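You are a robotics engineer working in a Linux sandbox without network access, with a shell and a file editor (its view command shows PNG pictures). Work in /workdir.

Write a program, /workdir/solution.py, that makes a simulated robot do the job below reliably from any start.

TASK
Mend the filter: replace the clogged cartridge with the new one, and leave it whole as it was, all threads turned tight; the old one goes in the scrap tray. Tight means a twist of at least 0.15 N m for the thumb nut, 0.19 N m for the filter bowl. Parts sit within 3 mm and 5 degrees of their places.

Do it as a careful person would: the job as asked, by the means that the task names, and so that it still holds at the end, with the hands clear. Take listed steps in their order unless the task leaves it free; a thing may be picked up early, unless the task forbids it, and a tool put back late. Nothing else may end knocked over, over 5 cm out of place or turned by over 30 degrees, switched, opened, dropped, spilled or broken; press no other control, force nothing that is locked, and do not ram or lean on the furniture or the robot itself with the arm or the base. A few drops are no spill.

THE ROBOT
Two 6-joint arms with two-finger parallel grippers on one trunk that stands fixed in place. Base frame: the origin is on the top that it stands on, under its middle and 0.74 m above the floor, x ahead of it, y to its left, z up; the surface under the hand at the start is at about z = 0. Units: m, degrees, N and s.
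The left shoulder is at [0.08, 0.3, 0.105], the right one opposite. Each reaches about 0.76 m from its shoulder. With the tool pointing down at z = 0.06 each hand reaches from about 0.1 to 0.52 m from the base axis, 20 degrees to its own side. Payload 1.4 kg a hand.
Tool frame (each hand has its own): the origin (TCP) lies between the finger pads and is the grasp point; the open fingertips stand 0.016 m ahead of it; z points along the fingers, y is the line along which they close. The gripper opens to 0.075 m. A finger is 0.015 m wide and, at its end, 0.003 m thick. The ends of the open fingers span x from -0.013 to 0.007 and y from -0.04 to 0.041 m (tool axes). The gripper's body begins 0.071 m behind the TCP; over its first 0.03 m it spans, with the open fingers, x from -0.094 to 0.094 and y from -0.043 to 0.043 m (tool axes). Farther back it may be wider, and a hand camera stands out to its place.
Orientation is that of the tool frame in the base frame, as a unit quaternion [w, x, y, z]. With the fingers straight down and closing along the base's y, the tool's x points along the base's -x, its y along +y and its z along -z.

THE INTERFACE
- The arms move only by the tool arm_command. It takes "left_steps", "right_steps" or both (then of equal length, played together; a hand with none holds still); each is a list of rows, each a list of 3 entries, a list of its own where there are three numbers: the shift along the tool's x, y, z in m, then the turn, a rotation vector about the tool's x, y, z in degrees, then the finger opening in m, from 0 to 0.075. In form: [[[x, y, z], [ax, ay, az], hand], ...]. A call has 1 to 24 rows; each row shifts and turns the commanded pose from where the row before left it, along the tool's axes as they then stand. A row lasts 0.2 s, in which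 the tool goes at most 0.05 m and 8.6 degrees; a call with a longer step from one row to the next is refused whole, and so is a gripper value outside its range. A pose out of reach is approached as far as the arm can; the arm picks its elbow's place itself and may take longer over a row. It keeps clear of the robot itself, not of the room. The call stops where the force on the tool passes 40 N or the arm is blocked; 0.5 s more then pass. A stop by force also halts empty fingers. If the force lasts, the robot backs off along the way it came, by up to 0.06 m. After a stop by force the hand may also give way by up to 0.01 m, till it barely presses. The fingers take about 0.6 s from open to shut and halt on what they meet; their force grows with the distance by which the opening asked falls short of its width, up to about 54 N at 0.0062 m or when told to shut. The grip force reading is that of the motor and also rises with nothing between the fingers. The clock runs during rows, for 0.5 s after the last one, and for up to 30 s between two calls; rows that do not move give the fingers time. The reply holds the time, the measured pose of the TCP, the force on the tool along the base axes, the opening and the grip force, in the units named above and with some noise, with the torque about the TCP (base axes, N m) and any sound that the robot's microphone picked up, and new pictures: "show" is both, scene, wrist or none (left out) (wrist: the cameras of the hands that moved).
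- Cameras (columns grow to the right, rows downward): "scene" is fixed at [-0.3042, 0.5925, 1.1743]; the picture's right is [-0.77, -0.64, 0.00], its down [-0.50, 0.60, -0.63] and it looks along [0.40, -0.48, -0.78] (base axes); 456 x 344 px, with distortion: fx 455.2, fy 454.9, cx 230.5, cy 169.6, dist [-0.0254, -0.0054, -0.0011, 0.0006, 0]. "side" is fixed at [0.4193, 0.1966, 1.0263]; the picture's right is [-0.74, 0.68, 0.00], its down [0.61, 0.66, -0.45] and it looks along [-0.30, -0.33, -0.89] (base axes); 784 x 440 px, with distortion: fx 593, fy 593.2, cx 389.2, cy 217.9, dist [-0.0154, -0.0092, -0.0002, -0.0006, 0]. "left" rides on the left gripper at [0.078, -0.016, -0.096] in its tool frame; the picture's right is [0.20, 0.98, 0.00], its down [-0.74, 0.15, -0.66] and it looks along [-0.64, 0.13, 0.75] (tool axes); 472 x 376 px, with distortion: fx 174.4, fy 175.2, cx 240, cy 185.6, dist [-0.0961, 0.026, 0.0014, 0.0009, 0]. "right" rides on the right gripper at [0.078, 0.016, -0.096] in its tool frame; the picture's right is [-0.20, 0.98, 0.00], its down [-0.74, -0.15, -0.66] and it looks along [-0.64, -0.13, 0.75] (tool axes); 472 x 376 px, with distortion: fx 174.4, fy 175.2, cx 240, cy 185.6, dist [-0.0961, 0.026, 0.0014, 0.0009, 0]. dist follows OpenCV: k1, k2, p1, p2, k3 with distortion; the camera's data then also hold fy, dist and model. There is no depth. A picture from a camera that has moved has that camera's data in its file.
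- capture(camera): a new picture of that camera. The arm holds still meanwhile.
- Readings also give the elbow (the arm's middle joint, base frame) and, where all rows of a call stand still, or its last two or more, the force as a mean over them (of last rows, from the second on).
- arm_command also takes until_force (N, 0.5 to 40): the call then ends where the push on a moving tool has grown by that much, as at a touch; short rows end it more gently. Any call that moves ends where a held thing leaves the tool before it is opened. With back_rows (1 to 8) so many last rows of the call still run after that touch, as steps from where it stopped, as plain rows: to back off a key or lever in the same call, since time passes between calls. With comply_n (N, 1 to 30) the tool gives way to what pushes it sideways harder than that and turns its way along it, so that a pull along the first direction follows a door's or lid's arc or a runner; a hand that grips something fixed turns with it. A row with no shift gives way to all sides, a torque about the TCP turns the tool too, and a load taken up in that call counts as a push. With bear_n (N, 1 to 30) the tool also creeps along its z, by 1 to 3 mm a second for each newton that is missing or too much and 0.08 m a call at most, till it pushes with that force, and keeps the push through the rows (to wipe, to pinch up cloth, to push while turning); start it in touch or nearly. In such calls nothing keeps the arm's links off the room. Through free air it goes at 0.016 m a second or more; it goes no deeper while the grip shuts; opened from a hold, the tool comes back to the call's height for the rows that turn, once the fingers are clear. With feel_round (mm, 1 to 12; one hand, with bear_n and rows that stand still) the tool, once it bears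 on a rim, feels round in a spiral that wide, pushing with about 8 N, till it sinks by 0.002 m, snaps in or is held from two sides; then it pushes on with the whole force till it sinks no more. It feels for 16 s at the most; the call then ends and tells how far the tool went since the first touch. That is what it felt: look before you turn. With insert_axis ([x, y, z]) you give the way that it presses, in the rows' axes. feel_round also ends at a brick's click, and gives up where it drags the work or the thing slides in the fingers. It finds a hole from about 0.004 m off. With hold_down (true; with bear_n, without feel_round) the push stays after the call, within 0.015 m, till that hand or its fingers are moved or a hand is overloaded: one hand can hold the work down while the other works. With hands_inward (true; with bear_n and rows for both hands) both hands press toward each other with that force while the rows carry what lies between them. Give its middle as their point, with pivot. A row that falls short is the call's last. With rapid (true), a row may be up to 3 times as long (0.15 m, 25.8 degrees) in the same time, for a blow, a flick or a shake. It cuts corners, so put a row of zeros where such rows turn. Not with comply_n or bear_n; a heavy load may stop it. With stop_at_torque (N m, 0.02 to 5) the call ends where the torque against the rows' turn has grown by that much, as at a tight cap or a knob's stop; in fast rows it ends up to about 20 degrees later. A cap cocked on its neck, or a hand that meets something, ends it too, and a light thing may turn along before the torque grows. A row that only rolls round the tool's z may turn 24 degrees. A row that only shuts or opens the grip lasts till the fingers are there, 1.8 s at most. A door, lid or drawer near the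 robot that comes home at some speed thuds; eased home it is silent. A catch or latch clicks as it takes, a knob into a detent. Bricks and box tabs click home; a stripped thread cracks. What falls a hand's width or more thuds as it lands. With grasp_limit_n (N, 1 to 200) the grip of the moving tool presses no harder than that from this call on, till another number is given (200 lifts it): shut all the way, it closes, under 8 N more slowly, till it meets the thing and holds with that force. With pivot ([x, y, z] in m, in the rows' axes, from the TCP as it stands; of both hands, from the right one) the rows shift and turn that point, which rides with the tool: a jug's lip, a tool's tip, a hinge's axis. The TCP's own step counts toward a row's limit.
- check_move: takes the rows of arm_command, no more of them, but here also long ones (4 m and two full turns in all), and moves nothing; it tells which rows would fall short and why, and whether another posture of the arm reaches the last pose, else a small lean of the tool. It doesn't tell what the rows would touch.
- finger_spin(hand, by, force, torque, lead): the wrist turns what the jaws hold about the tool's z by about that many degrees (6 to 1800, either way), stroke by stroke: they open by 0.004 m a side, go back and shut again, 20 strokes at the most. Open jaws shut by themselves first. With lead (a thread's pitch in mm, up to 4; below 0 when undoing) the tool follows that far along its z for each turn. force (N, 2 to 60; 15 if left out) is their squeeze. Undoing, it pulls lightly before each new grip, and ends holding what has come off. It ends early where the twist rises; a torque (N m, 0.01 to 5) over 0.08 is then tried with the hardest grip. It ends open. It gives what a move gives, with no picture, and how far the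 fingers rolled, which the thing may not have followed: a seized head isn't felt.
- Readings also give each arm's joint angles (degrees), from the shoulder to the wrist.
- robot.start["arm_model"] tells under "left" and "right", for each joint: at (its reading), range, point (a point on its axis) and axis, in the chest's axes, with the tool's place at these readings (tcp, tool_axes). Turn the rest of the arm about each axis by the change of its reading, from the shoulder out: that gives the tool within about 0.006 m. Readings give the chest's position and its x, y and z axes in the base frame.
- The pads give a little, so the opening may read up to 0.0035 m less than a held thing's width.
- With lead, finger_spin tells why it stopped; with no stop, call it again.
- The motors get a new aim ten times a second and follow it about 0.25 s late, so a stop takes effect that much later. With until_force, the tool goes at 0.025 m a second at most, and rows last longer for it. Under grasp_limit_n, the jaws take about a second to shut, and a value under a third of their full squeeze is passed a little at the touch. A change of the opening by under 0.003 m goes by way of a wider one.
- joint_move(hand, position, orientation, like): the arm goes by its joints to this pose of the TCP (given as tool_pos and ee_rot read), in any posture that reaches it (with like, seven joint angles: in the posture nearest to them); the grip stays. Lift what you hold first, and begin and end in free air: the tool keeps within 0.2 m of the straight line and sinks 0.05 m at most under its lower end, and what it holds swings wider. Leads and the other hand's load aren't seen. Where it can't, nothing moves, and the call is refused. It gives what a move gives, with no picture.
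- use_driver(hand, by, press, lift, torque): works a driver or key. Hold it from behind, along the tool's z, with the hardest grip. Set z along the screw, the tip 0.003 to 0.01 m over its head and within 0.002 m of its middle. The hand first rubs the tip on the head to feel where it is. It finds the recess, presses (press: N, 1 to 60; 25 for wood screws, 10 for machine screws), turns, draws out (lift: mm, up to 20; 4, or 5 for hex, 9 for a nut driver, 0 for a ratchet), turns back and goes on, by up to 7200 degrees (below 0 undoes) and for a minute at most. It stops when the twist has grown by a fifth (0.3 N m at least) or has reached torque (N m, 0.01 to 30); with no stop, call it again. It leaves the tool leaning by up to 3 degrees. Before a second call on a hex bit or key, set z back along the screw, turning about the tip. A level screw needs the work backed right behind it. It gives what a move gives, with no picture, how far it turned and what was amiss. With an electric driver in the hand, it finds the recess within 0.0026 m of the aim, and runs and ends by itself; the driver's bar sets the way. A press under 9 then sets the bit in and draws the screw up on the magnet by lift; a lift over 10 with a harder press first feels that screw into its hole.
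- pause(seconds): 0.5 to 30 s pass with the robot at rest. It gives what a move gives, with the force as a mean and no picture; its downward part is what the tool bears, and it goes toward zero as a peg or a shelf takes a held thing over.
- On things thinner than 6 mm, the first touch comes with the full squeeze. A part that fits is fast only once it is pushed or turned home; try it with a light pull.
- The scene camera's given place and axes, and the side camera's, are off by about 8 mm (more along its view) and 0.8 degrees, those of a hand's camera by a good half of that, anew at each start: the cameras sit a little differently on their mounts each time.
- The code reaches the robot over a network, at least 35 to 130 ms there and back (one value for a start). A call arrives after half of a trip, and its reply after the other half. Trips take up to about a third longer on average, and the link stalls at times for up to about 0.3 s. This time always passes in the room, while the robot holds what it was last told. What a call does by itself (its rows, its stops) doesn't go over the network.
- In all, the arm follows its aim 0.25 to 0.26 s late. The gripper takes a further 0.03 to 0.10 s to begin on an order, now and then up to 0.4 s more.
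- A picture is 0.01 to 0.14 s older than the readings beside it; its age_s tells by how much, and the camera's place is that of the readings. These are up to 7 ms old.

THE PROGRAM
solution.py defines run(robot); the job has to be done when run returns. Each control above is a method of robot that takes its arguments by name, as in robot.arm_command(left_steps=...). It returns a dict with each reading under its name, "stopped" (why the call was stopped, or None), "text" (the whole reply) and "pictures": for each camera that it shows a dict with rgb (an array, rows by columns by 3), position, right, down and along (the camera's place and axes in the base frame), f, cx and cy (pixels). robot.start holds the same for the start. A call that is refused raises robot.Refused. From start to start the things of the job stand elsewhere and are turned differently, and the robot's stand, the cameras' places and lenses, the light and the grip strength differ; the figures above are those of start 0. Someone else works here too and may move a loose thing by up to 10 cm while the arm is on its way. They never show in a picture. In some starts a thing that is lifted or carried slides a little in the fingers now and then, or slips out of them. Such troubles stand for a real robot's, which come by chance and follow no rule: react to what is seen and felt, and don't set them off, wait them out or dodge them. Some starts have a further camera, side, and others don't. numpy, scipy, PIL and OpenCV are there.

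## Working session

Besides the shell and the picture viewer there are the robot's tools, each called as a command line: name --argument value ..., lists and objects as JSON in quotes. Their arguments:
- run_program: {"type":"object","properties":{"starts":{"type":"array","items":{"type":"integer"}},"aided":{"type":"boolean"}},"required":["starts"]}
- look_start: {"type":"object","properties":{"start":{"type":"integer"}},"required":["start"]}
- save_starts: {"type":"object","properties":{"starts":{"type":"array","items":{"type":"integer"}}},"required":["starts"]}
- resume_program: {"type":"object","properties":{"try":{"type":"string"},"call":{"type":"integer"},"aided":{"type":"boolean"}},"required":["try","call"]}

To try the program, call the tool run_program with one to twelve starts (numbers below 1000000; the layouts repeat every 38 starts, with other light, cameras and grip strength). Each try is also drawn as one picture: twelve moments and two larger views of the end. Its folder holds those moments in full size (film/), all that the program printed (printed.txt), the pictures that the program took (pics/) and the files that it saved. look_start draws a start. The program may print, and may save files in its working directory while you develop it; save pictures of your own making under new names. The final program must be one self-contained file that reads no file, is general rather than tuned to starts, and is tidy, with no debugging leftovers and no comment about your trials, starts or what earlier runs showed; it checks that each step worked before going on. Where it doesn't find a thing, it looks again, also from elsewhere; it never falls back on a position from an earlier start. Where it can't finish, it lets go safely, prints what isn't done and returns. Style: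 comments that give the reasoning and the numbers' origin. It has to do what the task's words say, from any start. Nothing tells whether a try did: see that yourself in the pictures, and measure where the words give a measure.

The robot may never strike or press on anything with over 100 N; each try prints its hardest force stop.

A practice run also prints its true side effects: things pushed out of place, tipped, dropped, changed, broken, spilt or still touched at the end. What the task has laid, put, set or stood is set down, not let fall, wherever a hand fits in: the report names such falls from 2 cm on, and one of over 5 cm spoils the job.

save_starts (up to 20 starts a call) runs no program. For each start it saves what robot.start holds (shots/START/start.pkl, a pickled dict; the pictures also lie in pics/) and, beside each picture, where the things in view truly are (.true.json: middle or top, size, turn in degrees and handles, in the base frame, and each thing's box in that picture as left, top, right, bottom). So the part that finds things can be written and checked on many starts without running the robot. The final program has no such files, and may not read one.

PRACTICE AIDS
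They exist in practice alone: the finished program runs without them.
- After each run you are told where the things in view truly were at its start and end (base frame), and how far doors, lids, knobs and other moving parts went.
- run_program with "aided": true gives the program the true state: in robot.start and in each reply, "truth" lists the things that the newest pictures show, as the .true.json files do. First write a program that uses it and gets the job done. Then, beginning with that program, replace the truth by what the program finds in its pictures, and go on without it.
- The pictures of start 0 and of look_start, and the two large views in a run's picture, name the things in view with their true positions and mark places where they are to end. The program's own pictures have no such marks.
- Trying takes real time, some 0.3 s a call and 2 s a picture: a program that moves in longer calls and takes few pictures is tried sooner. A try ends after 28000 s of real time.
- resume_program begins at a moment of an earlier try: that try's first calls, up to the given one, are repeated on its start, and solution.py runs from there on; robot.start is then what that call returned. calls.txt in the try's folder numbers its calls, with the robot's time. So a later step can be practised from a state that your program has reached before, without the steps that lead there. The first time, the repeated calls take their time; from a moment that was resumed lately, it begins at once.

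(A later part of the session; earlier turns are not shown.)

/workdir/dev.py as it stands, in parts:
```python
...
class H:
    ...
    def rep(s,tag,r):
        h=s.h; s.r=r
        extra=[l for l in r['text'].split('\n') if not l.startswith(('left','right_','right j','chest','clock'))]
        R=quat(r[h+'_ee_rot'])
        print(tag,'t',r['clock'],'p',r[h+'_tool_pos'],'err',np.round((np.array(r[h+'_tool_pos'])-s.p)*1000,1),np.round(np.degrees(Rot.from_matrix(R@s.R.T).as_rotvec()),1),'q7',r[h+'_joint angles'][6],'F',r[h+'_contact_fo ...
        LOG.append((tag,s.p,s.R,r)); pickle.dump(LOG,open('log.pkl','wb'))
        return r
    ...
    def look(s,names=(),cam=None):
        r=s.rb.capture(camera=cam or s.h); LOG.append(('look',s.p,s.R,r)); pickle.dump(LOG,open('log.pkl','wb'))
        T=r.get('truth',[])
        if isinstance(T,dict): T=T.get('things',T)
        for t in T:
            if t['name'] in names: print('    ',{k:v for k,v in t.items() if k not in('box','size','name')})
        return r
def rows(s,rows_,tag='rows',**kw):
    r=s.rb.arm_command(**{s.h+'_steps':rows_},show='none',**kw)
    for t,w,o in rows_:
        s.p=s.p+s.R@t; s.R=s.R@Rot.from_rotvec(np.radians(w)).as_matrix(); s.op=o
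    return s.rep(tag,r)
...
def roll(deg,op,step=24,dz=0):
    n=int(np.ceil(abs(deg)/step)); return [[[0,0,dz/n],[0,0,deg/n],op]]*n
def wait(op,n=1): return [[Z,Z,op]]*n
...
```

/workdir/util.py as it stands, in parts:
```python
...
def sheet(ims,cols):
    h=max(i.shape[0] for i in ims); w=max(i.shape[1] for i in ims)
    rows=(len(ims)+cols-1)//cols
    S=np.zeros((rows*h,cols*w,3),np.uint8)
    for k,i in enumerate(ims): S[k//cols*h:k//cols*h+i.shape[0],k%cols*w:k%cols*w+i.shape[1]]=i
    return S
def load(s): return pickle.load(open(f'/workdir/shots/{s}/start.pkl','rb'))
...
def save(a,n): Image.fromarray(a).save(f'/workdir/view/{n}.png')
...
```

resume_program --try "011_start0" --call 339 --aided true

```text
start 0: the program ran to its end; ended at 594 s after 32 calls; force stops 0; side effects: vf bowl is still touched; picture: runs/012_start0/film.png
truly, at the start (base frame, m): cartridge middle [0.235, -0.317, 0.022], turned 94.0 degrees; thumb nut middle [0.27, -0.1, 0.103], turned -90.0 degrees; filter bowl middle [0.27, -0.1, 0.084], turned -90.0 degrees; clogged cartridge middle [0.27, -0.1, 0.074], turned -90.0 degrees; scrap top [0.159, 0.061, 0.004], turned -125.0 degrees; leaflet middle [0.499, -0.218, 0.133], turned -90.0 degrees; dust mask middle [0.65, 0.4, 0.032], turned -70.0 degrees; scrap tray middle [0.159, 0.061, 0.018], turned -125.0 degrees
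truly, at the end (base frame, m): cartridge middle [0.269, -0.101, 0.074], turned 40.0 degrees; thumb nut middle [0.27, -0.1, 0.103], turned 55.0 degrees; filter bowl middle [0.272, -0.099, 0.1], turned 18.0 degrees; clogged cartridge middle [0.16, 0.053, 0.026], turned -62.0 degrees; scrap top [0.159, 0.061, 0.004], turned -125.0 degrees; scrap tray middle [0.159, 0.061, 0.018], turned -125.0 degrees; leaflet middle [0.499, -0.218, 0.133], turned -90.0 degrees; dust mask middle [0.65, 0.4, 0.032], turned -70.0 degrees
'foot_top_z': [0.0, 0.084]}
go t 576.0 p [0.1975, -0.2159, 0.1834] err [ 0.5 -0.9 -1.6] [ 0.2 -0.1  0.6] q7 0.6 F [-1.5, -2.9, -3.2] T [0.09, 0.01, 0.07] op 0.0521 15.7  
     {'centre': [0.196, -0.217, 0.158], 'yaw': -86.0, 'tilt': 8, 'foot_top_z': [0.112, 0.205]}
every row is in reach
go t 578.6 p [0.2718, -0.0972, 0.1886] err [-0.2 -1.2 -1.4] [ 0.5 -0.2  0.3] q7 -0.6 F [3.3, 3.7, 4.0] T [-0.06, 0.04, -0.04] op 0.0521 16.3  
     {'centre': [0.271, -0.1, 0.163], 'yaw': -72.0, 'tilt': 8, 'foot_top_z': [0.116, 0.21]}
go t 580.1 p [0.2723, -0.0976, 0.1588] err [ 0.3 -1.6 -1.2] [ 0.3 -0.   0.2] q7 -0.6 F [-5.3, -4.4, -5.1] T [0.06, -0.08, 0.01] op 0.0521 16.4  
     {'centre': [0.27, -0.101, 0.134], 'yaw': -72.0, 'tilt': 0, 'foot_top_z': [0.092, 0.176]}
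go t 584.3 p [0.2707, -0.0962, 0.1342] err [-1.3 -0.2 -0.8] [0.1 0.2 0.3] q7 -81.9 F [1.9, 0.4, 0.5] T [-0.01, -0.02, -0.04] op 0.0521 15.7  
     {'centre': [0.269, -0.103, 0.107], 'yaw': 18.0, 'tilt': 2, 'foot_top_z': [0.064, 0.15]}
servo t 585.8 p [0.2738, -0.0925, 0.1328] err [-1.2  0.5  0.8] [ 0.2 -0.1  0.6] q7 -82.1 F [2.8, 3.1, 0.8] T [-0.03, 0.09, 0.01] op 0.0521 16.1  
servo t 586.9 p [0.2742, -0.092, 0.1311] err [-0.7  1.7  0.7] [ 0.4 -0.2  0.6] q7 -82.1 F [4.0, 4.7, 1.9] T [-0.08, 0.06, 0.05] op 0.0521 15.9  
servo t 588.1 p [0.2747, -0.094, 0.1305] err [ 0.3  0.9 -0. ] [ 0.4 -0.2  0.4] q7 -82.2 F [-1.5, -0.8, -0.8] T [-0.04, 0.09, 0.07] op 0.0521 16.2  
servo t 588.9 p [0.2733, -0.0935, 0.1309] err [-0.1  0.6 -0.3] [ 0.3 -0.1  0.6] q7 -82.1 F [4.3, 4.5, 1.9] T [-0.02, 0.09, -0.06] op 0.0521 16.0  
     {'centre': [0.271, -0.101, 0.104], 'yaw': 18.0, 'tilt': 2, 'foot_top_z': [0.06, 0.147]}
servo t 589.9 p [0.2732, -0.0932, 0.1302] err [-1.2 -0.1  2. ] [ 0.5 -0.1  0.4] q7 -82.0 F [1.0, 1.0, 0.1] T [-0.04, 0.01, 0.05] op 0.0521 16.1  
servo t 590.9 p [0.2745, -0.0935, 0.1263] err [-1.  -1.1  0.4] [0.3 0.  0.2] q7 -82.0 F [-3.0, -2.8, -3.3] T [0.04, -0.07, -0.03] op 0.0521 16.1  
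servo t 591.9 p [0.2743, -0.0917, 0.1276] err [-1.  -0.3  0.1] [ 0.4 -0.   0.5] q7 -81.9 F [4.4, 3.2, 1.1] T [-0.05, 0.1, 0.03] op 0.0521 16.0  
servo t 592.9 p [0.2753, -0.0926, 0.1277] err [ 0.  -0.4 -0.1] [ 0.4 -0.   0.4] q7 -82.1 F [-0.3, -0.8, -1.8] T [0.02, -0.03, -0.03] op 0.0521 15.6  
servo t 593.7 p [0.2736, -0.0921, 0.1276] err [-0.7  0.  -0.4] [0.3 0.  0.6] q7 -82.1 F [1.8, 1.1, -0.2] T [-0.04, 0.02, 0.05] op 0.0521 15.9  
     {'centre': [0.272, -0.099, 0.1], 'yaw': 18.0, 'tilt': 2, 'foot_top_z': [0.057, 0.144]}
```

```bash
cd /workdir; cut -c1-320 runs/012_start0/printed.txt; tail -1 runs/012_start0/calls.txt; python -c "
from util import *
L=pickle.load(open('runs/012_start0/log.pkl','rb'))
P=[l[3]['pictures']['right']['rgb'] for l in L if l[3].get('pictures')]
print(len(P))
save(sheet([cv2.resize(p[30:310,100:380],None,fx=1.4,fy=1.4,interpolation=cv2.INTER_CUBIC) for p in P],4),'w')
"
```

```text
go t 561.7 p [0.2749, -0.0955, 0.1522] err [ 0.1  0.  -2.8] [ 0.2 -0.1  0.1] q7 -81.7 F [0.1, -0.6, -0.8] T [0.04, -0.01, 0.01] op 0.0399 0.1  
go t 565.2 p [0.273, -0.0954, 0.1563] err [-1.8  0.1  1.3] [ 0.6 -0.3  0.6] q7 -0.8 F [0.8, 1.1, 0.8] T [-0.03, 0.05, 0.01] op 0.0749 0.0  
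go t 567.2 p [0.1986, -0.2138, 0.15] err [1.6 1.2 0. ] [ 0.5 -0.5  0.5] q7 1.0 F [-0.7, 0.2, -1.1] T [0.0, -0.03, -0.03] op 0.0749 0.1  
     {'centre': [0.197, -0.222, 0.042], 'yaw': -86.0, 'tilt': 0, 'foot_top_z': [0.0, 0.084]}
go t 568.5 p [0.1968, -0.2138, 0.1013] err [-0.2  1.2  1.3] [ 0.3 -0.1  0.5] q7 1.2 F [1.1, 0.0, 1.3] T [-0.01, 0.0, -0.01] op 0.0749 0.0  
     {'centre': [0.197, -0.222, 0.042], 'yaw': -86.0, 'tilt': 0, 'foot_top_z': [0.0, 0.084]}
go t 569.8 p [0.1963, -0.2146, 0.0722] err [-0.7  0.4  2.2] [ 0.4 -0.2  0.5] q7 1.1 F [1.3, 2.1, -0.1] T [-0.02, 0.08, -0.02] op 0.0749 0.1  
servo t 570.6 p [0.1971, -0.2148, 0.0678] err [-0.6  0.6  2. ] [ 0.4 -0.2  0.5] q7 0.9 F [-0.5, 0.5, 2.0] T [-0.02, 0.06, -0.04] op 0.0749 0.0  
     {'centre': [0.197, -0.222, 0.042], 'yaw': -86.0, 'tilt': 0, 'foot_top_z': [0.0, 0.084]}
go t 573.7 p [0.1975, -0.2155, 0.0664] err [-0.2 -0.1  0.6] [ 0.1 -0.1  0.7] q7 0.6 F [0.2, -1.8, 0.0] T [-0.04, -0.01, 0.02] op 0.0521 16.6  
     {'centre': [0.195, -0.219, 0.042], 'yaw': -86.0, 'tilt': 0, 'foot_top_z': [0.0, 0.084]}
go t 576.0 p [0.1975, -0.2159, 0.1834] err [ 0.5 -0.9 -1.6] [ 0.2 -0.1  0.6] q7 0.6 F [-1.5, -2.9, -3.2] T [0.09, 0.01, 0.07] op 0.0521 15.7  
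     {'centre': [0.196, -0.217, 0.158], 'yaw': -86.0, 'tilt': 8, 'foot_top_z': [0.112, 0.205]}
every row is in reach
go t 578.6 p [0.2718, -0.0972, 0.1886] err [-0.2 -1.2 -1.4] [ 0.5 -0.2  0.3] q7 -0.6 F [3.3, 3.7, 4.0] T [-0.06, 0.04, -0.04] op 0.0521 16.3  
     {'centre': [0.271, -0.1, 0.163], 'yaw': -72.0, 'tilt': 8, 'foot_top_z': [0.116, 0.21]}
go t 580.1 p [0.2723, -0.0976, 0.1588] err [ 0.3 -1.6 -1.2] [ 0.3 -0.   0.2] q7 -0.6 F [-5.3, -4.4, -5.1] T [0.06, -0.08, 0.01] op 0.0521 16.4  
     {'centre': [0.27, -0.101, 0.134], 'yaw': -72.0, 'tilt': 0, 'foot_top_z': [0.092, 0.176]}
go t 584.3 p [0.2707, -0.0962, 0.1342] err [-1.3 -0.2 -0.8] [0.1 0.2 0.3] q7 -81.9 F [1.9, 0.4, 0.5] T [-0.01, -0.02, -0.04] op 0.0521 15.7  
     {'centre': [0.269, -0.103, 0.107], 'yaw': 18.0, 'tilt': 2, 'foot_top_z': [0.064, 0.15]}
servo t 585.8 p [0.2738, -0.0925, 0.1328] err [-1.2  0.5  0.8] [ 0.2 -0.1  0.6] q7 -82.1 F [2.8, 3.1, 0.8] T [-0.03, 0.09, 0.01] op 0.0521 16.1  
servo t 586.9 p [0.2742, -0.092, 0.1311] err [-0.7  1.7  0.7] [ 0.4 -0.2  0.6] q7 -82.1 F [4.0, 4.7, 1.9] T [-0.08, 0.06, 0.05] op 0.0521 15.9  
servo t 588.1 p [0.2747, -0.094, 0.1305] err [ 0.3  0.9 -0. ] [ 0.4 -0.2  0.4] q7 -82.2 F [-1.5, -0.8, -0.8] T [-0.04, 0.09, 0.07] op 0.0521 16.2  
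servo t 588.9 p [0.2733, -0.0935, 0.1309] err [-0.1  0.6 -0.3] [ 0.3 -0.1  0.6] q7 -82.1 F [4.3, 4.5, 1.9] T [-0.02, 0.09, -0.06] op 0.0521 16.0  
     {'centre': [0.271, -0.101, 0.104], 'yaw': 18.0, 'tilt': 2, 'foot_top_z': [0.06, 0.147]}
servo t 589.9 p [0.2732, -0.0932, 0.1302] err [-1.2 -0.1  2. ] [ 0.5 -0.1  0.4] q7 -82.0 F [1.0, 1.0, 0.1] T [-0.04, 0.01, 0.05] op 0.0521 16.1  
servo t 590.9 p [0.2745, -0.0935, 0.1263] err [-1.  -1.1  0.4] [0.3 0.  0.2] q7 -82.0 F [-3.0, -2.8, -3.3] T [0.04, -0.07, -0.03] op 0.0521 16.1  
servo t 591.9 p [0.2743, -0.0917, 0.1276] err [-1.  -0.3  0.1] [ 0.4 -0.   0.5] q7 -81.9 F [4.4, 3.2, 1.1] T [-0.05, 0.1, 0.03] op 0.0521 16.0  
servo t 592.9 p [0.2753, -0.0926, 0.1277] err [ 0.  -0.4 -0.1] [ 0.4 -0.   0.4] q7 -82.1 F [-0.3, -0.8, -1.8] T [0.02, -0.03, -0.03] op 0.0521 15.6  
servo t 593.7 p [0.2736, -0.0921, 0.1276] err [-0.7  0.  -0.4] [0.3 0.  0.6] q7 -82.1 F [1.8, 1.1, -0.2] T [-0.04, 0.02, 0.05] op 0.0521 15.9  
     {'centre': [0.272, -0.099, 0.1], 'yaw': 18.0, 'tilt': 2, 'foot_top_z': [0.057, 0.144]}
371 593.8 s capture
10
```

View /workdir/view/w.png

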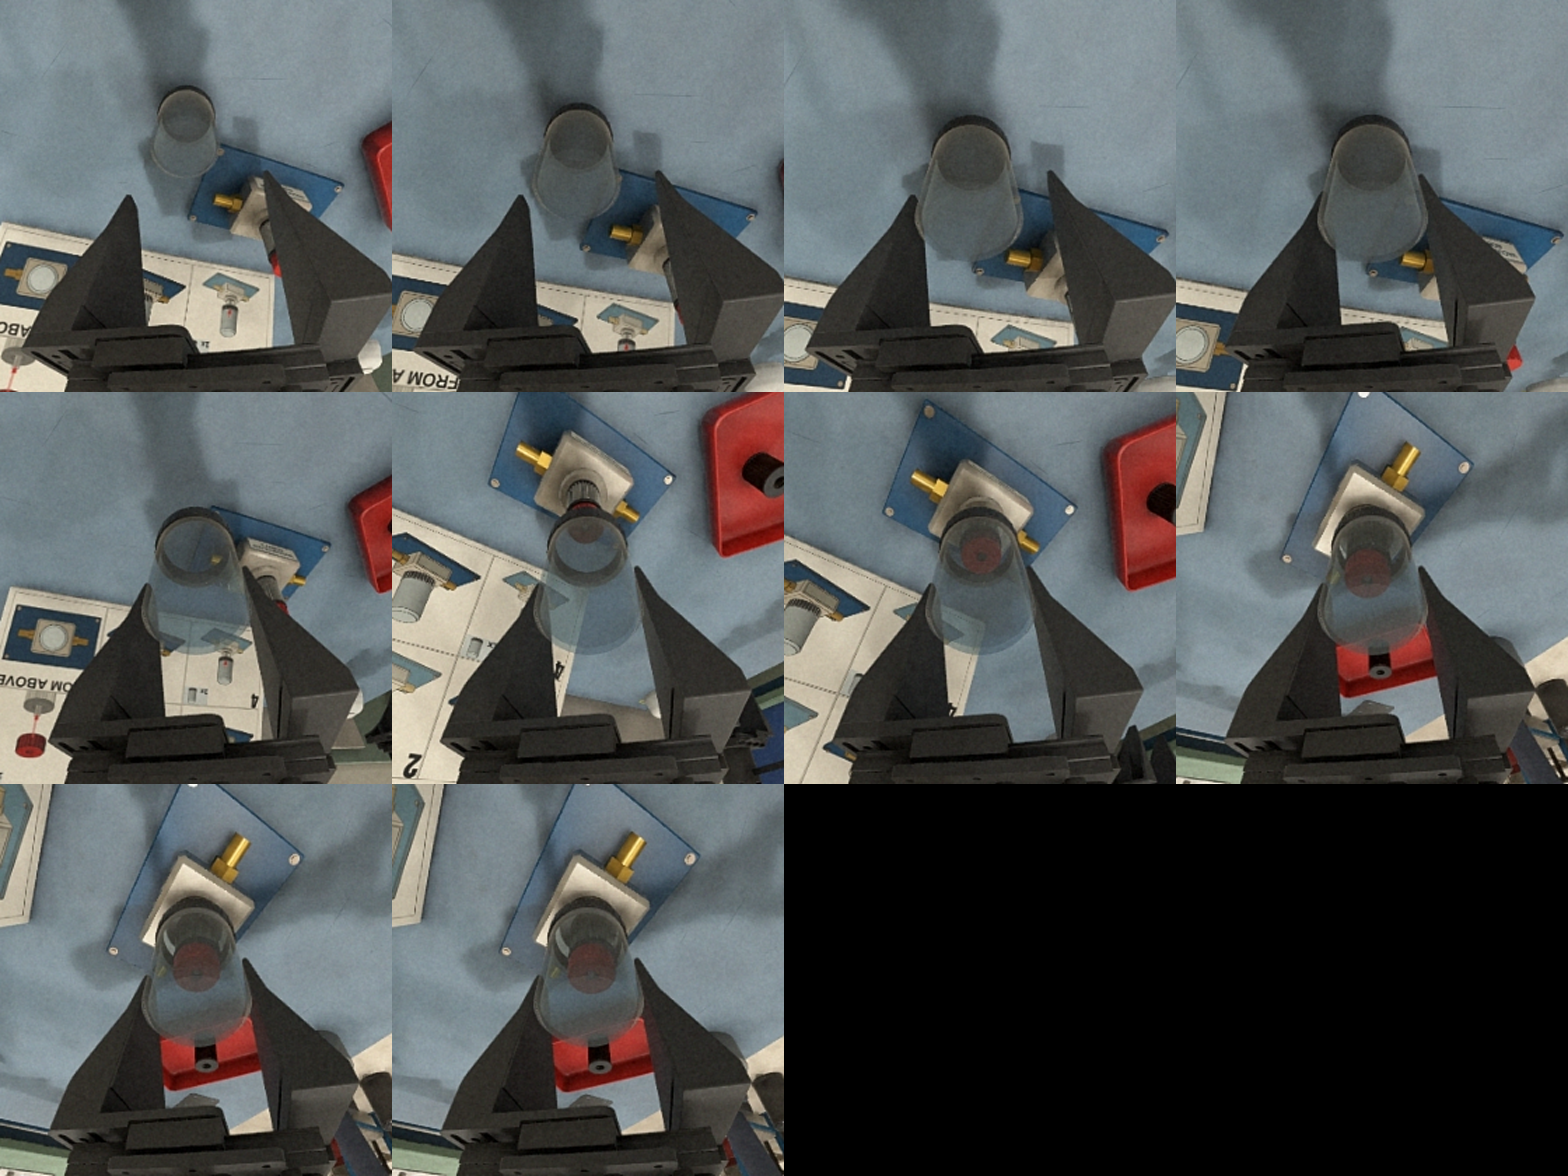

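```bash
cd /workdir && cat > solution.py <<'E'
import sys; sys.path.insert(0,'/workdir')
from dev import *
def run(robot):
    r=robot.pause(seconds=0.5); robot.start.update(r)
    a=H(robot,'right'); a.op=0; N=['filter bowl']
    for i in range(5): a.rep('pause',robot.pause(seconds=0.5))
    a.rows([[[0,0,0.003],Z,0]]*3+wait(0)); a.look(N)
    a.rows([[[0,0,0.003],Z,0]]*2+wait(0)); a.look(N)
    a.rows([[[0,0,0.003],Z,0]]*2+wait(0)); a.look(N)
    a.rows(roll(90,0,12)); a.look(N)
    a.rows(roll(90,0,12)); a.look(N)
    a.rows([[[0,0,-0.003],Z,0]]*2+wait(0.07)+roll(-180,0.07)); a.look(N)
    for i in range(4):
        dz=a.r['right_tool_pos'][2]-(0.115-0.001*i)
        a.rows([[[0,0,dz],Z,0.07]]+wait(0)+roll(180,0,23,0.001)+wait(0.07)+roll(-180,0.07),grasp_limit_n=40); a.look(N)
    for i in range(4):
        dz=a.r['right_tool_pos'][2]-0.110
        a.rows([[[0,0,dz],Z,0.07]]+wait(0)); big=0
        for k in range(18):
            r=a.rows(roll(10,0)); big=max(big,r['right_ft_torque'][2])
            if big>0.2: a.look(N)
        a.rows(wait(0.07)+roll(-180,0.07)); a.look(N)
        if big>0.6: break
E
```

```text
(no output)
```

resume_program --try "012_start0" --call 371 --aided true

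```text
start 0: the program ran to its end; ended at 679 s after 82 calls; force stops 0; side effects: vf bowl is still touched; picture: runs/013_start0/film.png
truly, at the start (base frame, m): cartridge middle [0.235, -0.317, 0.022], turned 94.0 degrees; thumb nut middle [0.27, -0.1, 0.103], turned -90.0 degrees; filter bowl middle [0.27, -0.1, 0.084], turned -90.0 degrees; clogged cartridge middle [0.27, -0.1, 0.074], turned -90.0 degrees; scrap top [0.159, 0.061, 0.004], turned -125.0 degrees; leaflet middle [0.499, -0.218, 0.133], turned -90.0 degrees; dust mask middle [0.65, 0.4, 0.032], turned -70.0 degrees; scrap tray middle [0.159, 0.061, 0.018], turned -125.0 degrees
truly, at the end (base frame, m): cartridge middle [0.269, -0.101, 0.074], turned 40.0 degrees; thumb nut middle [0.27, -0.1, 0.103], turned 55.0 degrees; filter bowl middle [0.27, -0.1, 0.084], turned -5.0 degrees; clogged cartridge middle [0.16, 0.053, 0.026], turned -62.0 degrees; scrap top [0.159, 0.061, 0.004], turned -125.0 degrees; scrap tray middle [0.159, 0.061, 0.018], turned -125.0 degrees; leaflet middle [0.499, -0.218, 0.133], turned -90.0 degrees; dust mask middle [0.65, 0.4, 0.032], turned -70.0 degrees
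.9 -0.   5.2] q7 4.1 F [0.6, 0.8, -0.3] T [-0.14, -0.05, 0.64] op 0.0517 29.2  
     {'centre': [0.27, -0.1, 0.084], 'yaw': -5.0, 'tilt': 0, 'foot_top_z': [0.042, 0.126]}
rows t 668.1 p [0.2744, -0.0942, 0.1072] err [ 0.9 -1.7 -2.6] [-1.  -0.1  4.5] q7 13.4 F [0.6, -1.6, 0.2] T [0.2, 0.12, 0.65] op 0.0509 30.9  
     {'centre': [0.27, -0.1, 0.084], 'yaw': -5.0, 'tilt': 0, 'foot_top_z': [0.042, 0.126]}
rows t 669.0 p [0.2765, -0.0942, 0.1071] err [ 3.  -1.7 -2.7] [-0.7 -0.6  5.6] q7 21.0 F [-1.0, 0.2, -0.2] T [-0.21, -0.07, 0.83] op 0.0517 34.5  
     {'centre': [0.27, -0.1, 0.084], 'yaw': -5.0, 'tilt': 0, 'foot_top_z': [0.042, 0.126]}
rows t 670.0 p [0.2817, -0.0945, 0.1075] err [ 8.2 -2.  -2.3] [-0.8 -1.8  4.1] q7 30.8 F [7.1, 4.6, 0.6] T [-0.19, 0.1, 0.65] op 0.0505 28.8  
     {'centre': [0.27, -0.1, 0.084], 'yaw': -5.0, 'tilt': 0, 'foot_top_z': [0.042, 0.126]}
rows t 671.5 p [0.2949, -0.0981, 0.1079] err [21.4 -5.6 -1.9] [-1.7 -4.7 -0.1] q7 43.0 F [9.8, 1.4, 1.4] T [-0.63, 0.4, 0.22] op 0.0346 10.2  
     {'centre': [0.27, -0.1, 0.084], 'yaw': -5.0, 'tilt': 0, 'foot_top_z': [0.042, 0.126]}
rows t 672.7 p [0.3051, -0.1042, 0.1073] err [ 31.6 -11.7  -2.5] [-3.6 -7.4  1.9] q7 49.6 F [-2.0, -2.9, -3.1] T [-0.04, -0.09, 0.03] op 0.0 0.0 stopped in row 1 (right hand): the held thing left the tool; the commanded pose is now the measured one ['stopped in row 1 (right hand): the held thing left the tool; the commanded pose is now the measured one']
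     {'centre': [0.27, -0.1, 0.084], 'yaw': -5.0, 'tilt': 0, 'foot_top_z': [0.042, 0.126]}
rows t 673.7 p [0.3051, -0.1042, 0.1077] err [ 31.6 -11.7  -2.1] [-3.4 -6.9  2.3] q7 58.3 F [5.4, 1.9, 1.8] T [-0.09, 0.07, 0.07] op 0.0 40.9  
     {'centre': [0.27, -0.1, 0.084], 'yaw': -5.0, 'tilt': 0, 'foot_top_z': [0.042, 0.126]}
rows t 674.6 p [0.3054, -0.1054, 0.108] err [ 31.9 -12.9  -1.8] [-3.5 -7.1  2.1] q7 67.7 F [6.3, 1.4, 4.1] T [0.0, 0.16, 0.1] op 0.0 41.5  
     {'centre': [0.27, -0.1, 0.084], 'yaw': -5.0, 'tilt': 0, 'foot_top_z': [0.042, 0.126]}
rows t 675.6 p [0.3058, -0.1058, 0.1079] err [ 32.3 -13.3  -1.9] [-3.9 -6.8  2.1] q7 77.4 F [1.3, -0.8, 0.3] T [-0.06, -0.02, 0.08] op 0.0 41.4  
     {'centre': [0.27, -0.1, 0.084], 'yaw': -5.0, 'tilt': 0, 'foot_top_z': [0.042, 0.126]}
rows t 679.0 p [0.2981, -0.0313, 0.1194] err [24.6 61.2  9.6] [13.6 -6.6  2.8] q7 -82.8 F [-7.5, 11.5, 1.0] T [-0.19, -0.1, -0.75] op 0.0695 0.0  
     {'centre': [0.27, -0.1, 0.084], 'yaw': -5.0, 'tilt': 0, 'foot_top_z': [0.042, 0.126]}
```

```bash
cd /workdir; cut -c1-320 runs/013_start0/printed.txt
```

```text
pause t 596.0 p [0.274, -0.0924, 0.1279] err [ 0.5  0.2 -0.4] [ 0.1 -0.1 -0.2] q7 -81.8 F [0.3, 0.5, -0.3] T [-0.04, 0.03, 0.07] op 0.0521 16.6  
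pause t 597.1 p [0.2733, -0.092, 0.128] err [-0.2  0.6 -0.3] [-0.2  0.1  0.1] q7 -81.9 F [0.0, -2.1, -2.0] T [0.03, -0.08, 0.01] op 0.0521 16.2  
pause t 598.2 p [0.2739, -0.093, 0.1282] err [ 0.4 -0.4 -0.1] [-0.1  0.   0.1] q7 -82.0 F [0.5, 1.7, 0.0] T [0.02, -0.01, -0.06] op 0.0521 16.0  
pause t 599.4 p [0.2724, -0.093, 0.128] err [-1.1 -0.4 -0.3] [-0.2  0.2  0.1] q7 -81.8 F [-1.7, -3.2, -3.9] T [0.07, -0.03, 0.03] op 0.0521 16.3  
pause t 600.5 p [0.2729, -0.0927, 0.1281] err [-0.6 -0.1 -0.2] [-0.2  0.1  0.1] q7 -81.9 F [-2.8, -2.2, -3.4] T [0.07, -0.09, -0.04] op 0.0521 15.6  
rows t 601.9 p [0.2734, -0.0914, 0.1221] err [-0.1  1.1  2.8] [ 0.1 -0.2  0.3] q7 -81.9 F [3.0, 3.0, 2.8] T [-0.07, 0.09, -0.01] op 0.0521 16.2  
     {'centre': [0.271, -0.099, 0.095], 'yaw': 18.0, 'tilt': 2, 'foot_top_z': [0.051, 0.138]}
rows t 603.6 p [0.2735, -0.0909, 0.1206] err [-0.   1.6  7.3] [ 0.4 -0.4  0.3] q7 -81.8 F [-0.5, -1.0, 3.9] T [0.01, 0.08, -0.12] op 0.0517 16.6  
     {'centre': [0.272, -0.098, 0.094], 'yaw': 18.0, 'tilt': 2, 'foot_top_z': [0.051, 0.137]}
rows t 605.4 p [0.2738, -0.092, 0.1203] err [ 0.3  0.5 13. ] [ 0.9 -1.  -0. ] q7 -81.7 F [-5.8, -2.0, 4.9] T [-0.1, 0.01, -0.07] op 0.0517 16.5  
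     {'centre': [0.271, -0.098, 0.094], 'yaw': 18.0, 'tilt': 1, 'foot_top_z': [0.052, 0.137]}
rows t 607.7 p [0.2721, -0.0955, 0.1134] err [-1.4 -3.   6.1] [-0.5 -0.3  0.8] q7 -0.9 F [0.1, 1.3, 2.5] T [-0.11, -0.1, 0.12] op 0.0521 16.7  
     {'centre': [0.27, -0.1, 0.09], 'yaw': -71.0, 'tilt': 0, 'foot_top_z': [0.048, 0.132]}
rows t 610.0 p [0.2708, -0.0951, 0.1119] err [-2.7 -2.6  4.6] [-0.6 -0.1  1.2] q7 80.2 F [2.7, 0.2, 4.7] T [0.22, -0.07, 0.1] op 0.0521 17.2  
     {'centre': [0.27, -0.1, 0.089], 'yaw': -161.0, 'tilt': 0, 'foot_top_z': [0.047, 0.131]}
rows t 613.4 p [0.2739, -0.0927, 0.1142] err [ 0.4 -0.2  0.9] [-0.4  0.  -0.3] q7 -81.6 F [-0.4, 1.5, 0.5] T [0.02, -0.04, -0.05] op 0.0699 0.0  
     {'centre': [0.27, -0.1, 0.089], 'yaw': -161.0, 'tilt': 0, 'foot_top_z': [0.047, 0.131]}
rows t 618.9 p [0.2741, -0.0921, 0.114] err [0.6 0.4 0.9] [-0.2 -0.1 -0. ] q7 -81.8 F [5.4, 3.8, 1.2] T [-0.05, 0.11, 0.03] op 0.0695 0.0  
     {'centre': [0.27, -0.1, 0.088], 'yaw': 26.0, 'tilt': 0, 'foot_top_z': [0.046, 0.13]}
rows t 624.4 p [0.2744, -0.0917, 0.1128] err [0.9 0.8 0.7] [-0.2  0.1  0. ] q7 -81.8 F [3.9, 4.4, 2.0] T [-0.04, 0.1, -0.07] op 0.0695 0.1  
     {'centre': [0.27, -0.1, 0.087], 'yaw': -142.0, 'tilt': 0, 'foot_top_z': [0.045, 0.129]}
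rows t 629.8 p [0.2736, -0.093, 0.112] err [ 0.1 -0.5  0.7] [-0.3 -0.  -0.3] q7 -81.6 F [-1.8, -3.5, -2.0] T [0.05, -0.01, -0.08] op 0.0703 0.1  
     {'centre': [0.27, -0.1, 0.086], 'yaw': 54.0, 'tilt': 0, 'foot_top_z': [0.044, 0.128]}
rows t 635.1 p [0.2741, -0.0919, 0.1122] err [0.6 0.6 1.9] [-0.2 -0.2 -0.2] q7 -81.7 F [2.9, 3.4, 1.1] T [-0.01, 0.02, -0.09] op 0.0703 0.1  
     {'centre': [0.27, -0.1, 0.086], 'yaw': -118.0, 'tilt': 0, 'foot_top_z': [0.044, 0.128]}
rows t 637.1 p [0.2725, -0.0934, 0.1094] err [-1.  -0.9  1.3] [-0.6  0.3 -0. ] q7 -81.6 F [-0.9, -0.9, -0.3] T [0.08, -0.02, 0.05] op 0.0521 36.5  
rows t 637.9 p [0.2722, -0.0935, 0.109] err [-1.3 -1.   0.9] [-0.4 -0.1  0.6] q7 -72.4 F [-3.7, -6.6, 0.4] T [0.22, -0.01, 0.11] op 0.0521 36.4  
rows t 638.7 p [0.2726, -0.0942, 0.1088] err [-0.9 -1.7  0.7] [-0.6 -0.4  0.6] q7 -62.9 F [2.1, -0.3, 0.0] T [0.03, 0.18, 0.09] op 0.0517 36.6  
rows t 639.6 p [0.2722, -0.0953, 0.1084] err [-1.3 -2.8  0.3] [-0.8 -0.   0.2] q7 -53.4 F [-2.2, -4.3, -0.3] T [0.19, -0.32, 0.13] op 0.0517 35.4  
rows t 640.4 p [0.2727, -0.0952, 0.1082] err [-0.8 -2.7  0.1] [-0.8 -0.2  0.4] q7 -44.6 F [1.7, 1.0, 0.2] T [0.01, 0.21, 0.16] op 0.0517 35.7  
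rows t 641.2 p [0.2721, -0.0956, 0.1077] err [-1.4 -3.1 -0.4] [-0.9  0.1  0.7] q7 -36.0 F [-3.0, -4.0, -0.9] T [0.03, 0.06, 0.12] op 0.0517 36.1  
rows t 642.0 p [0.2719, -0.0951, 0.1076] err [-1.6 -2.6 -0.5] [-1.1  0.2  0.7] q7 -27.0 F [2.8, 1.5, 0.7] T [0.02, 0.15, 0.08] op 0.0517 35.7  
rows t 642.9 p [0.2714, -0.0959, 0.1073] err [-2.1 -3.4 -0.8] [-1.   0.4  0.9] q7 -18.5 F [-4.6, -4.6, 0.3] T [0.11, -0.15, 0.11] op 0.0517 35.8  
rows t 643.7 p [0.2715, -0.0958, 0.1071] err [-2.  -3.3 -1. ] [-0.7  0.5  0.7] q7 -9.7 F [-0.3, -1.8, 0.5] T [0.04, 0.19, 0.1] op 0.0517 35.4  
rows t 644.5 p [0.2707, -0.095, 0.1062] err [-2.8 -2.5 -1.9] [-0.7  0.6  1.3] q7 -1.3 F [1.4, -1.0, 0.8] T [0.18, 0.1, 0.12] op 0.0517 35.0  
rows t 645.4 p [0.2711, -0.0955, 0.1062] err [-2.4 -3.  -1.9] [-0.9  0.7  1.2] q7 7.4 F [-0.2, -0.5, -0.1] T [0.32, 0.16, 0.1] op 0.0517 34.0  
rows t 646.2 p [0.2712, -0.0953, 0.106] err [-2.3 -2.8 -2.1] [-0.8  1.1  1.1] q7 16.1 F [4.7, 3.5, -0.1] T [0.24, 0.06, 0.08] op 0.0517 34.1  
rows t 647.0 p [0.2708, -0.0954, 0.1058] err [-2.7 -2.9 -2.3] [-0.9  1.   1. ] q7 25.0 F [-3.7, -1.9, 0.2] T [0.36, -0.07, 0.08] op 0.0517 34.3  
rows t 647.8 p [0.2709, -0.0953, 0.1058] err [-2.6 -2.8 -2.3] [-0.9  1.2  1.5] q7 33.3 F [2.8, -0.3, 0.0] T [0.65, -0.06, 0.11] op 0.0513 33.9  
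rows t 648.8 p [0.2702, -0.0954, 0.1059] err [-3.3 -2.9 -2.2] [-0.8  1.3  1.6] q7 42.1 F [-1.9, -3.8, -0.5] T [0.64, -0.15, 0.1] op 0.0517 33.8  
rows t 649.6 p [0.2708, -0.0956, 0.106] err [-2.7 -3.1 -2.1] [-0.6  1.1  1.5] q7 51.3 F [2.0, 1.4, 0.4] T [0.42, 0.0, 0.13] op 0.0517 33.9  
rows t 650.5 p [0.2703, -0.0955, 0.1059] err [-3.2 -3.  -2.2] [-0.7  0.8  1.5] q7 60.6 F [-2.2, -3.8, 0.6] T [0.75, -0.47, 0.13] op 0.0517 34.7  
rows t 651.3 p [0.2711, -0.0957, 0.1061] err [-2.4 -3.2 -2. ] [-0.7  0.9  2. ] q7 69.5 F [-0.7, -2.2, -0.5] T [0.94, -0.66, 0.15] op 0.0517 35.5  
rows t 652.1 p [0.271, -0.096, 0.1062] err [-2.5 -3.5 -1.9] [-1.1  0.7  1.7] q7 79.6 F [-4.1, -3.0, 0.7] T [0.86, -0.91, 0.1] op 0.0517 35.2  
rows t 654.9 p [0.2736, -0.093, 0.1083] err [ 0.1 -0.5  0.2] [-0.5  0.1 -0.1] q7 -81.7 F [-1.8, -3.1, -3.6] T [0.13, -0.02, -0.07] op 0.0699 0.0  
     {'centre': [0.27, -0.1, 0.085], 'yaw': 64.0, 'tilt': 0, 'foot_top_z': [0.043, 0.127]}
rows t 656.6 p [0.2721, -0.0932, 0.1096] err [-1.4 -0.7 -0.2] [-0.4  0.3  0. ] q7 -81.6 F [1.0, 0.3, 0.0] T [-0.05, 0.06, -0.05] op 0.0521 35.8  
rows t 657.4 p [0.272, -0.0949, 0.1093] err [-1.5 -2.4 -0.5] [-0.7  0.2 -0. ] q7 -72.1 F [-2.2, -5.4, -3.1] T [0.29, -0.35, 0.11] op 0.0521 36.1  
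rows t 658.2 p [0.2723, -0.0951, 0.1088] err [-1.2 -2.6 -1. ] [-0.9 -0.   0.1] q7 -62.7 F [-6.4, -6.8, 0.6] T [0.33, -0.56, 0.07] op 0.0521 36.3  
rows t 659.1 p [0.2727, -0.0947, 0.1085] err [-0.8 -2.2 -1.3] [-0.7 -0.3  0.6] q7 -53.8 F [1.5, 0.8, -0.3] T [-0.02, 0.17, 0.05] op 0.0521 36.3  
rows t 660.0 p [0.2722, -0.0951, 0.1081] err [-1.3 -2.6 -1.7] [-0.8 -0.2  0.6] q7 -44.7 F [-2.4, -3.2, 0.5] T [0.1, 0.0, 0.1] op 0.0521 36.1  
rows t 660.8 p [0.2719, -0.0958, 0.1078] err [-1.6 -3.3 -2. ] [-1.2  0.2  1.2] q7 -36.2 F [-4.2, -5.8, 0.2] T [0.15, -0.3, 0.24] op 0.0517 35.9  
     {'centre': [0.27, -0.1, 0.084], 'yaw': 15.0, 'tilt': 0, 'foot_top_z': [0.042, 0.126]}
rows t 661.8 p [0.2715, -0.0955, 0.1075] err [-2.  -3.  -2.3] [-1.4  0.4  2. ] q7 -28.0 F [-4.1, -5.7, 0.4] T [0.13, -0.08, 0.36] op 0.0517 36.3  
     {'centre': [0.27, -0.1, 0.084], 'yaw': 6.0, 'tilt': 0, 'foot_top_z': [0.042, 0.126]}
rows t 662.7 p [0.2718, -0.0958, 0.1074] err [-1.7 -3.3 -2.4] [-1.4  0.6  2.4] q7 -19.7 F [-5.1, -6.5, -1.3] T [0.11, -0.2, 0.47] op 0.0517 35.3  
     {'centre': [0.27, -0.1, 0.084], 'yaw': -4.0, 'tilt': 0, 'foot_top_z': [0.042, 0.126]}
rows t 664.2 p [0.2728, -0.0942, 0.1071] err [-0.7 -1.7 -2.7] [-1.2  0.2  3.8] q7 -12.1 F [-1.9, -0.6, 0.1] T [-0.05, -0.25, 0.49] op 0.0517 29.8  
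     {'centre': [0.27, -0.1, 0.084], 'yaw': -5.0, 'tilt': 0, 'foot_top_z': [0.042, 0.126]}
rows t 665.1 p [0.2725, -0.0951, 0.1071] err [-1.  -2.6 -2.7] [-1.3  0.2  5.4] q7 -4.8 F [-2.6, -0.3, 0.1] T [-0.12, -0.12, 0.86] op 0.0513 28.0  
     {'centre': [0.27, -0.1, 0.084], 'yaw': -5.0, 'tilt': 0, 'foot_top_z': [0.042, 0.126]}
rows t 666.6 p [0.274, -0.0938, 0.1072] err [ 0.5 -1.3 -2.6] [-0.9 -0.   5.2] q7 4.1 F [0.6, 0.8, -0.3] T [-0.14, -0.05, 0.64] op 0.0517 29.2  
     {'centre': [0.27, -0.1, 0.084], 'yaw': -5.0, 'tilt': 0, 'foot_top_z': [0.042, 0.126]}
rows t 668.1 p [0.2744, -0.0942, 0.1072] err [ 0.9 -1.7 -2.6] [-1.  -0.1  4.5] q7 13.4 F [0.6, -1.6, 0.2] T [0.2, 0.12, 0.65] op 0.0509 30.9  
     {'centre': [0.27, -0.1, 0.084], 'yaw': -5.0, 'tilt': 0, 'foot_top_z': [0.042, 0.126]}
rows t 669.0 p [0.2765, -0.0942, 0.1071] err [ 3.  -1.7 -2.7] [-0.7 -0.6  5.6] q7 21.0 F [-1.0, 0.2, -0.2] T [-0.21, -0.07, 0.83] op 0.0517 34.5  
     {'centre': [0.27, -0.1, 0.084], 'yaw': -5.0, 'tilt': 0, 'foot_top_z': [0.042, 0.126]}
rows t 670.0 p [0.2817, -0.0945, 0.1075] err [ 8.2 -2.  -2.3] [-0.8 -1.8  4.1] q7 30.8 F [7.1, 4.6, 0.6] T [-0.19, 0.1, 0.65] op 0.0505 28.8  
     {'centre': [0.27, -0.1, 0.084], 'yaw': -5.0, 'tilt': 0, 'foot_top_z': [0.042, 0.126]}
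rows t 671.5 p [0.2949, -0.0981, 0.1079] err [21.4 -5.6 -1.9] [-1.7 -4.7 -0.1] q7 43.0 F [9.8, 1.4, 1.4] T [-0.63, 0.4, 0.22] op 0.0346 10.2  
     {'centre': [0.27, -0.1, 0.084], 'yaw': -5.0, 'tilt': 0, 'foot_top_z': [0.042, 0.126]}
rows t 672.7 p [0.3051, -0.1042, 0.1073] err [ 31.6 -11.7  -2.5] [-3.6 -7.4  1.9] q7 49.6 F [-2.0, -2.9, -3.1] T [-0.04, -0.09, 0.03] op 0.0 0.0 stopped in row 1 (right hand): the held thing left the tool; the commanded pose is now the measured one ['stopped in row 1 (right hand): the held thing left the tool; the comm
     {'centre': [0.27, -0.1, 0.084], 'yaw': -5.0, 'tilt': 0, 'foot_top_z': [0.042, 0.126]}
rows t 673.7 p [0.3051, -0.1042, 0.1077] err [ 31.6 -11.7  -2.1] [-3.4 -6.9  2.3] q7 58.3 F [5.4, 1.9, 1.8] T [-0.09, 0.07, 0.07] op 0.0 40.9  
     {'centre': [0.27, -0.1, 0.084], 'yaw': -5.0, 'tilt': 0, 'foot_top_z': [0.042, 0.126]}
rows t 674.6 p [0.3054, -0.1054, 0.108] err [ 31.9 -12.9  -1.8] [-3.5 -7.1  2.1] q7 67.7 F [6.3, 1.4, 4.1] T [0.0, 0.16, 0.1] op 0.0 41.5  
     {'centre': [0.27, -0.1, 0.084], 'yaw': -5.0, 'tilt': 0, 'foot_top_z': [0.042, 0.126]}
rows t 675.6 p [0.3058, -0.1058, 0.1079] err [ 32.3 -13.3  -1.9] [-3.9 -6.8  2.1] q7 77.4 F [1.3, -0.8, 0.3] T [-0.06, -0.02, 0.08] op 0.0 41.4  
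     {'centre': [0.27, -0.1, 0.084], 'yaw': -5.0, 'tilt': 0, 'foot_top_z': [0.042, 0.126]}
rows t 679.0 p [0.2981, -0.0313, 0.1194] err [24.6 61.2  9.6] [13.6 -6.6  2.8] q7 -82.8 F [-7.5, 11.5, 1.0] T [-0.19, -0.1, -0.75] op 0.0695 0.0  
     {'centre': [0.27, -0.1, 0.084], 'yaw': -5.0, 'tilt': 0, 'foot_top_z': [0.042, 0.126]}
```

```bash
cd /workdir && python -c "
from util import *
L=pickle.load(open('runs/003_start0/log.pkl','rb'))
P=[(l[3]['pictures']['right']['rgb'],l[3].get('right_opening')) for l in L if l[3].get('pictures')]
print([p[1] for p in P])
def g(a): return np.uint8(255*(a/255.)**.6)
ims=[]
for i in (4,5,6):
    im=cv2.resize(g(P[i][0])[135:335,95:405],None,fx=2.5,fy=2.5,interpolation=cv2.INTER_CUBIC); ims.append(im)
L=pickle.load(open('runs/009_start0/log.pkl','rb'))
P=[l[3]['pictures']['right']['rgb'] for l in L if l[3].get('pictures')]
ims.append(cv2.resize(g(P[2])[135:335,95:405],None,fx=2.5,fy=2.5,interpolation=cv2.INTER_CUBIC))
save(sheet(ims,2),'w')
"
```

```text
[0.0749, 0.0749, 0.0749, 0.0749, 0.0749, 0.0749, 0.0749, 0.0749, 0.0749, 0.0749, 0.0304, 0.0, 0.0749, 0.0749, 0.0749, 0.0749, 0.0749]
```

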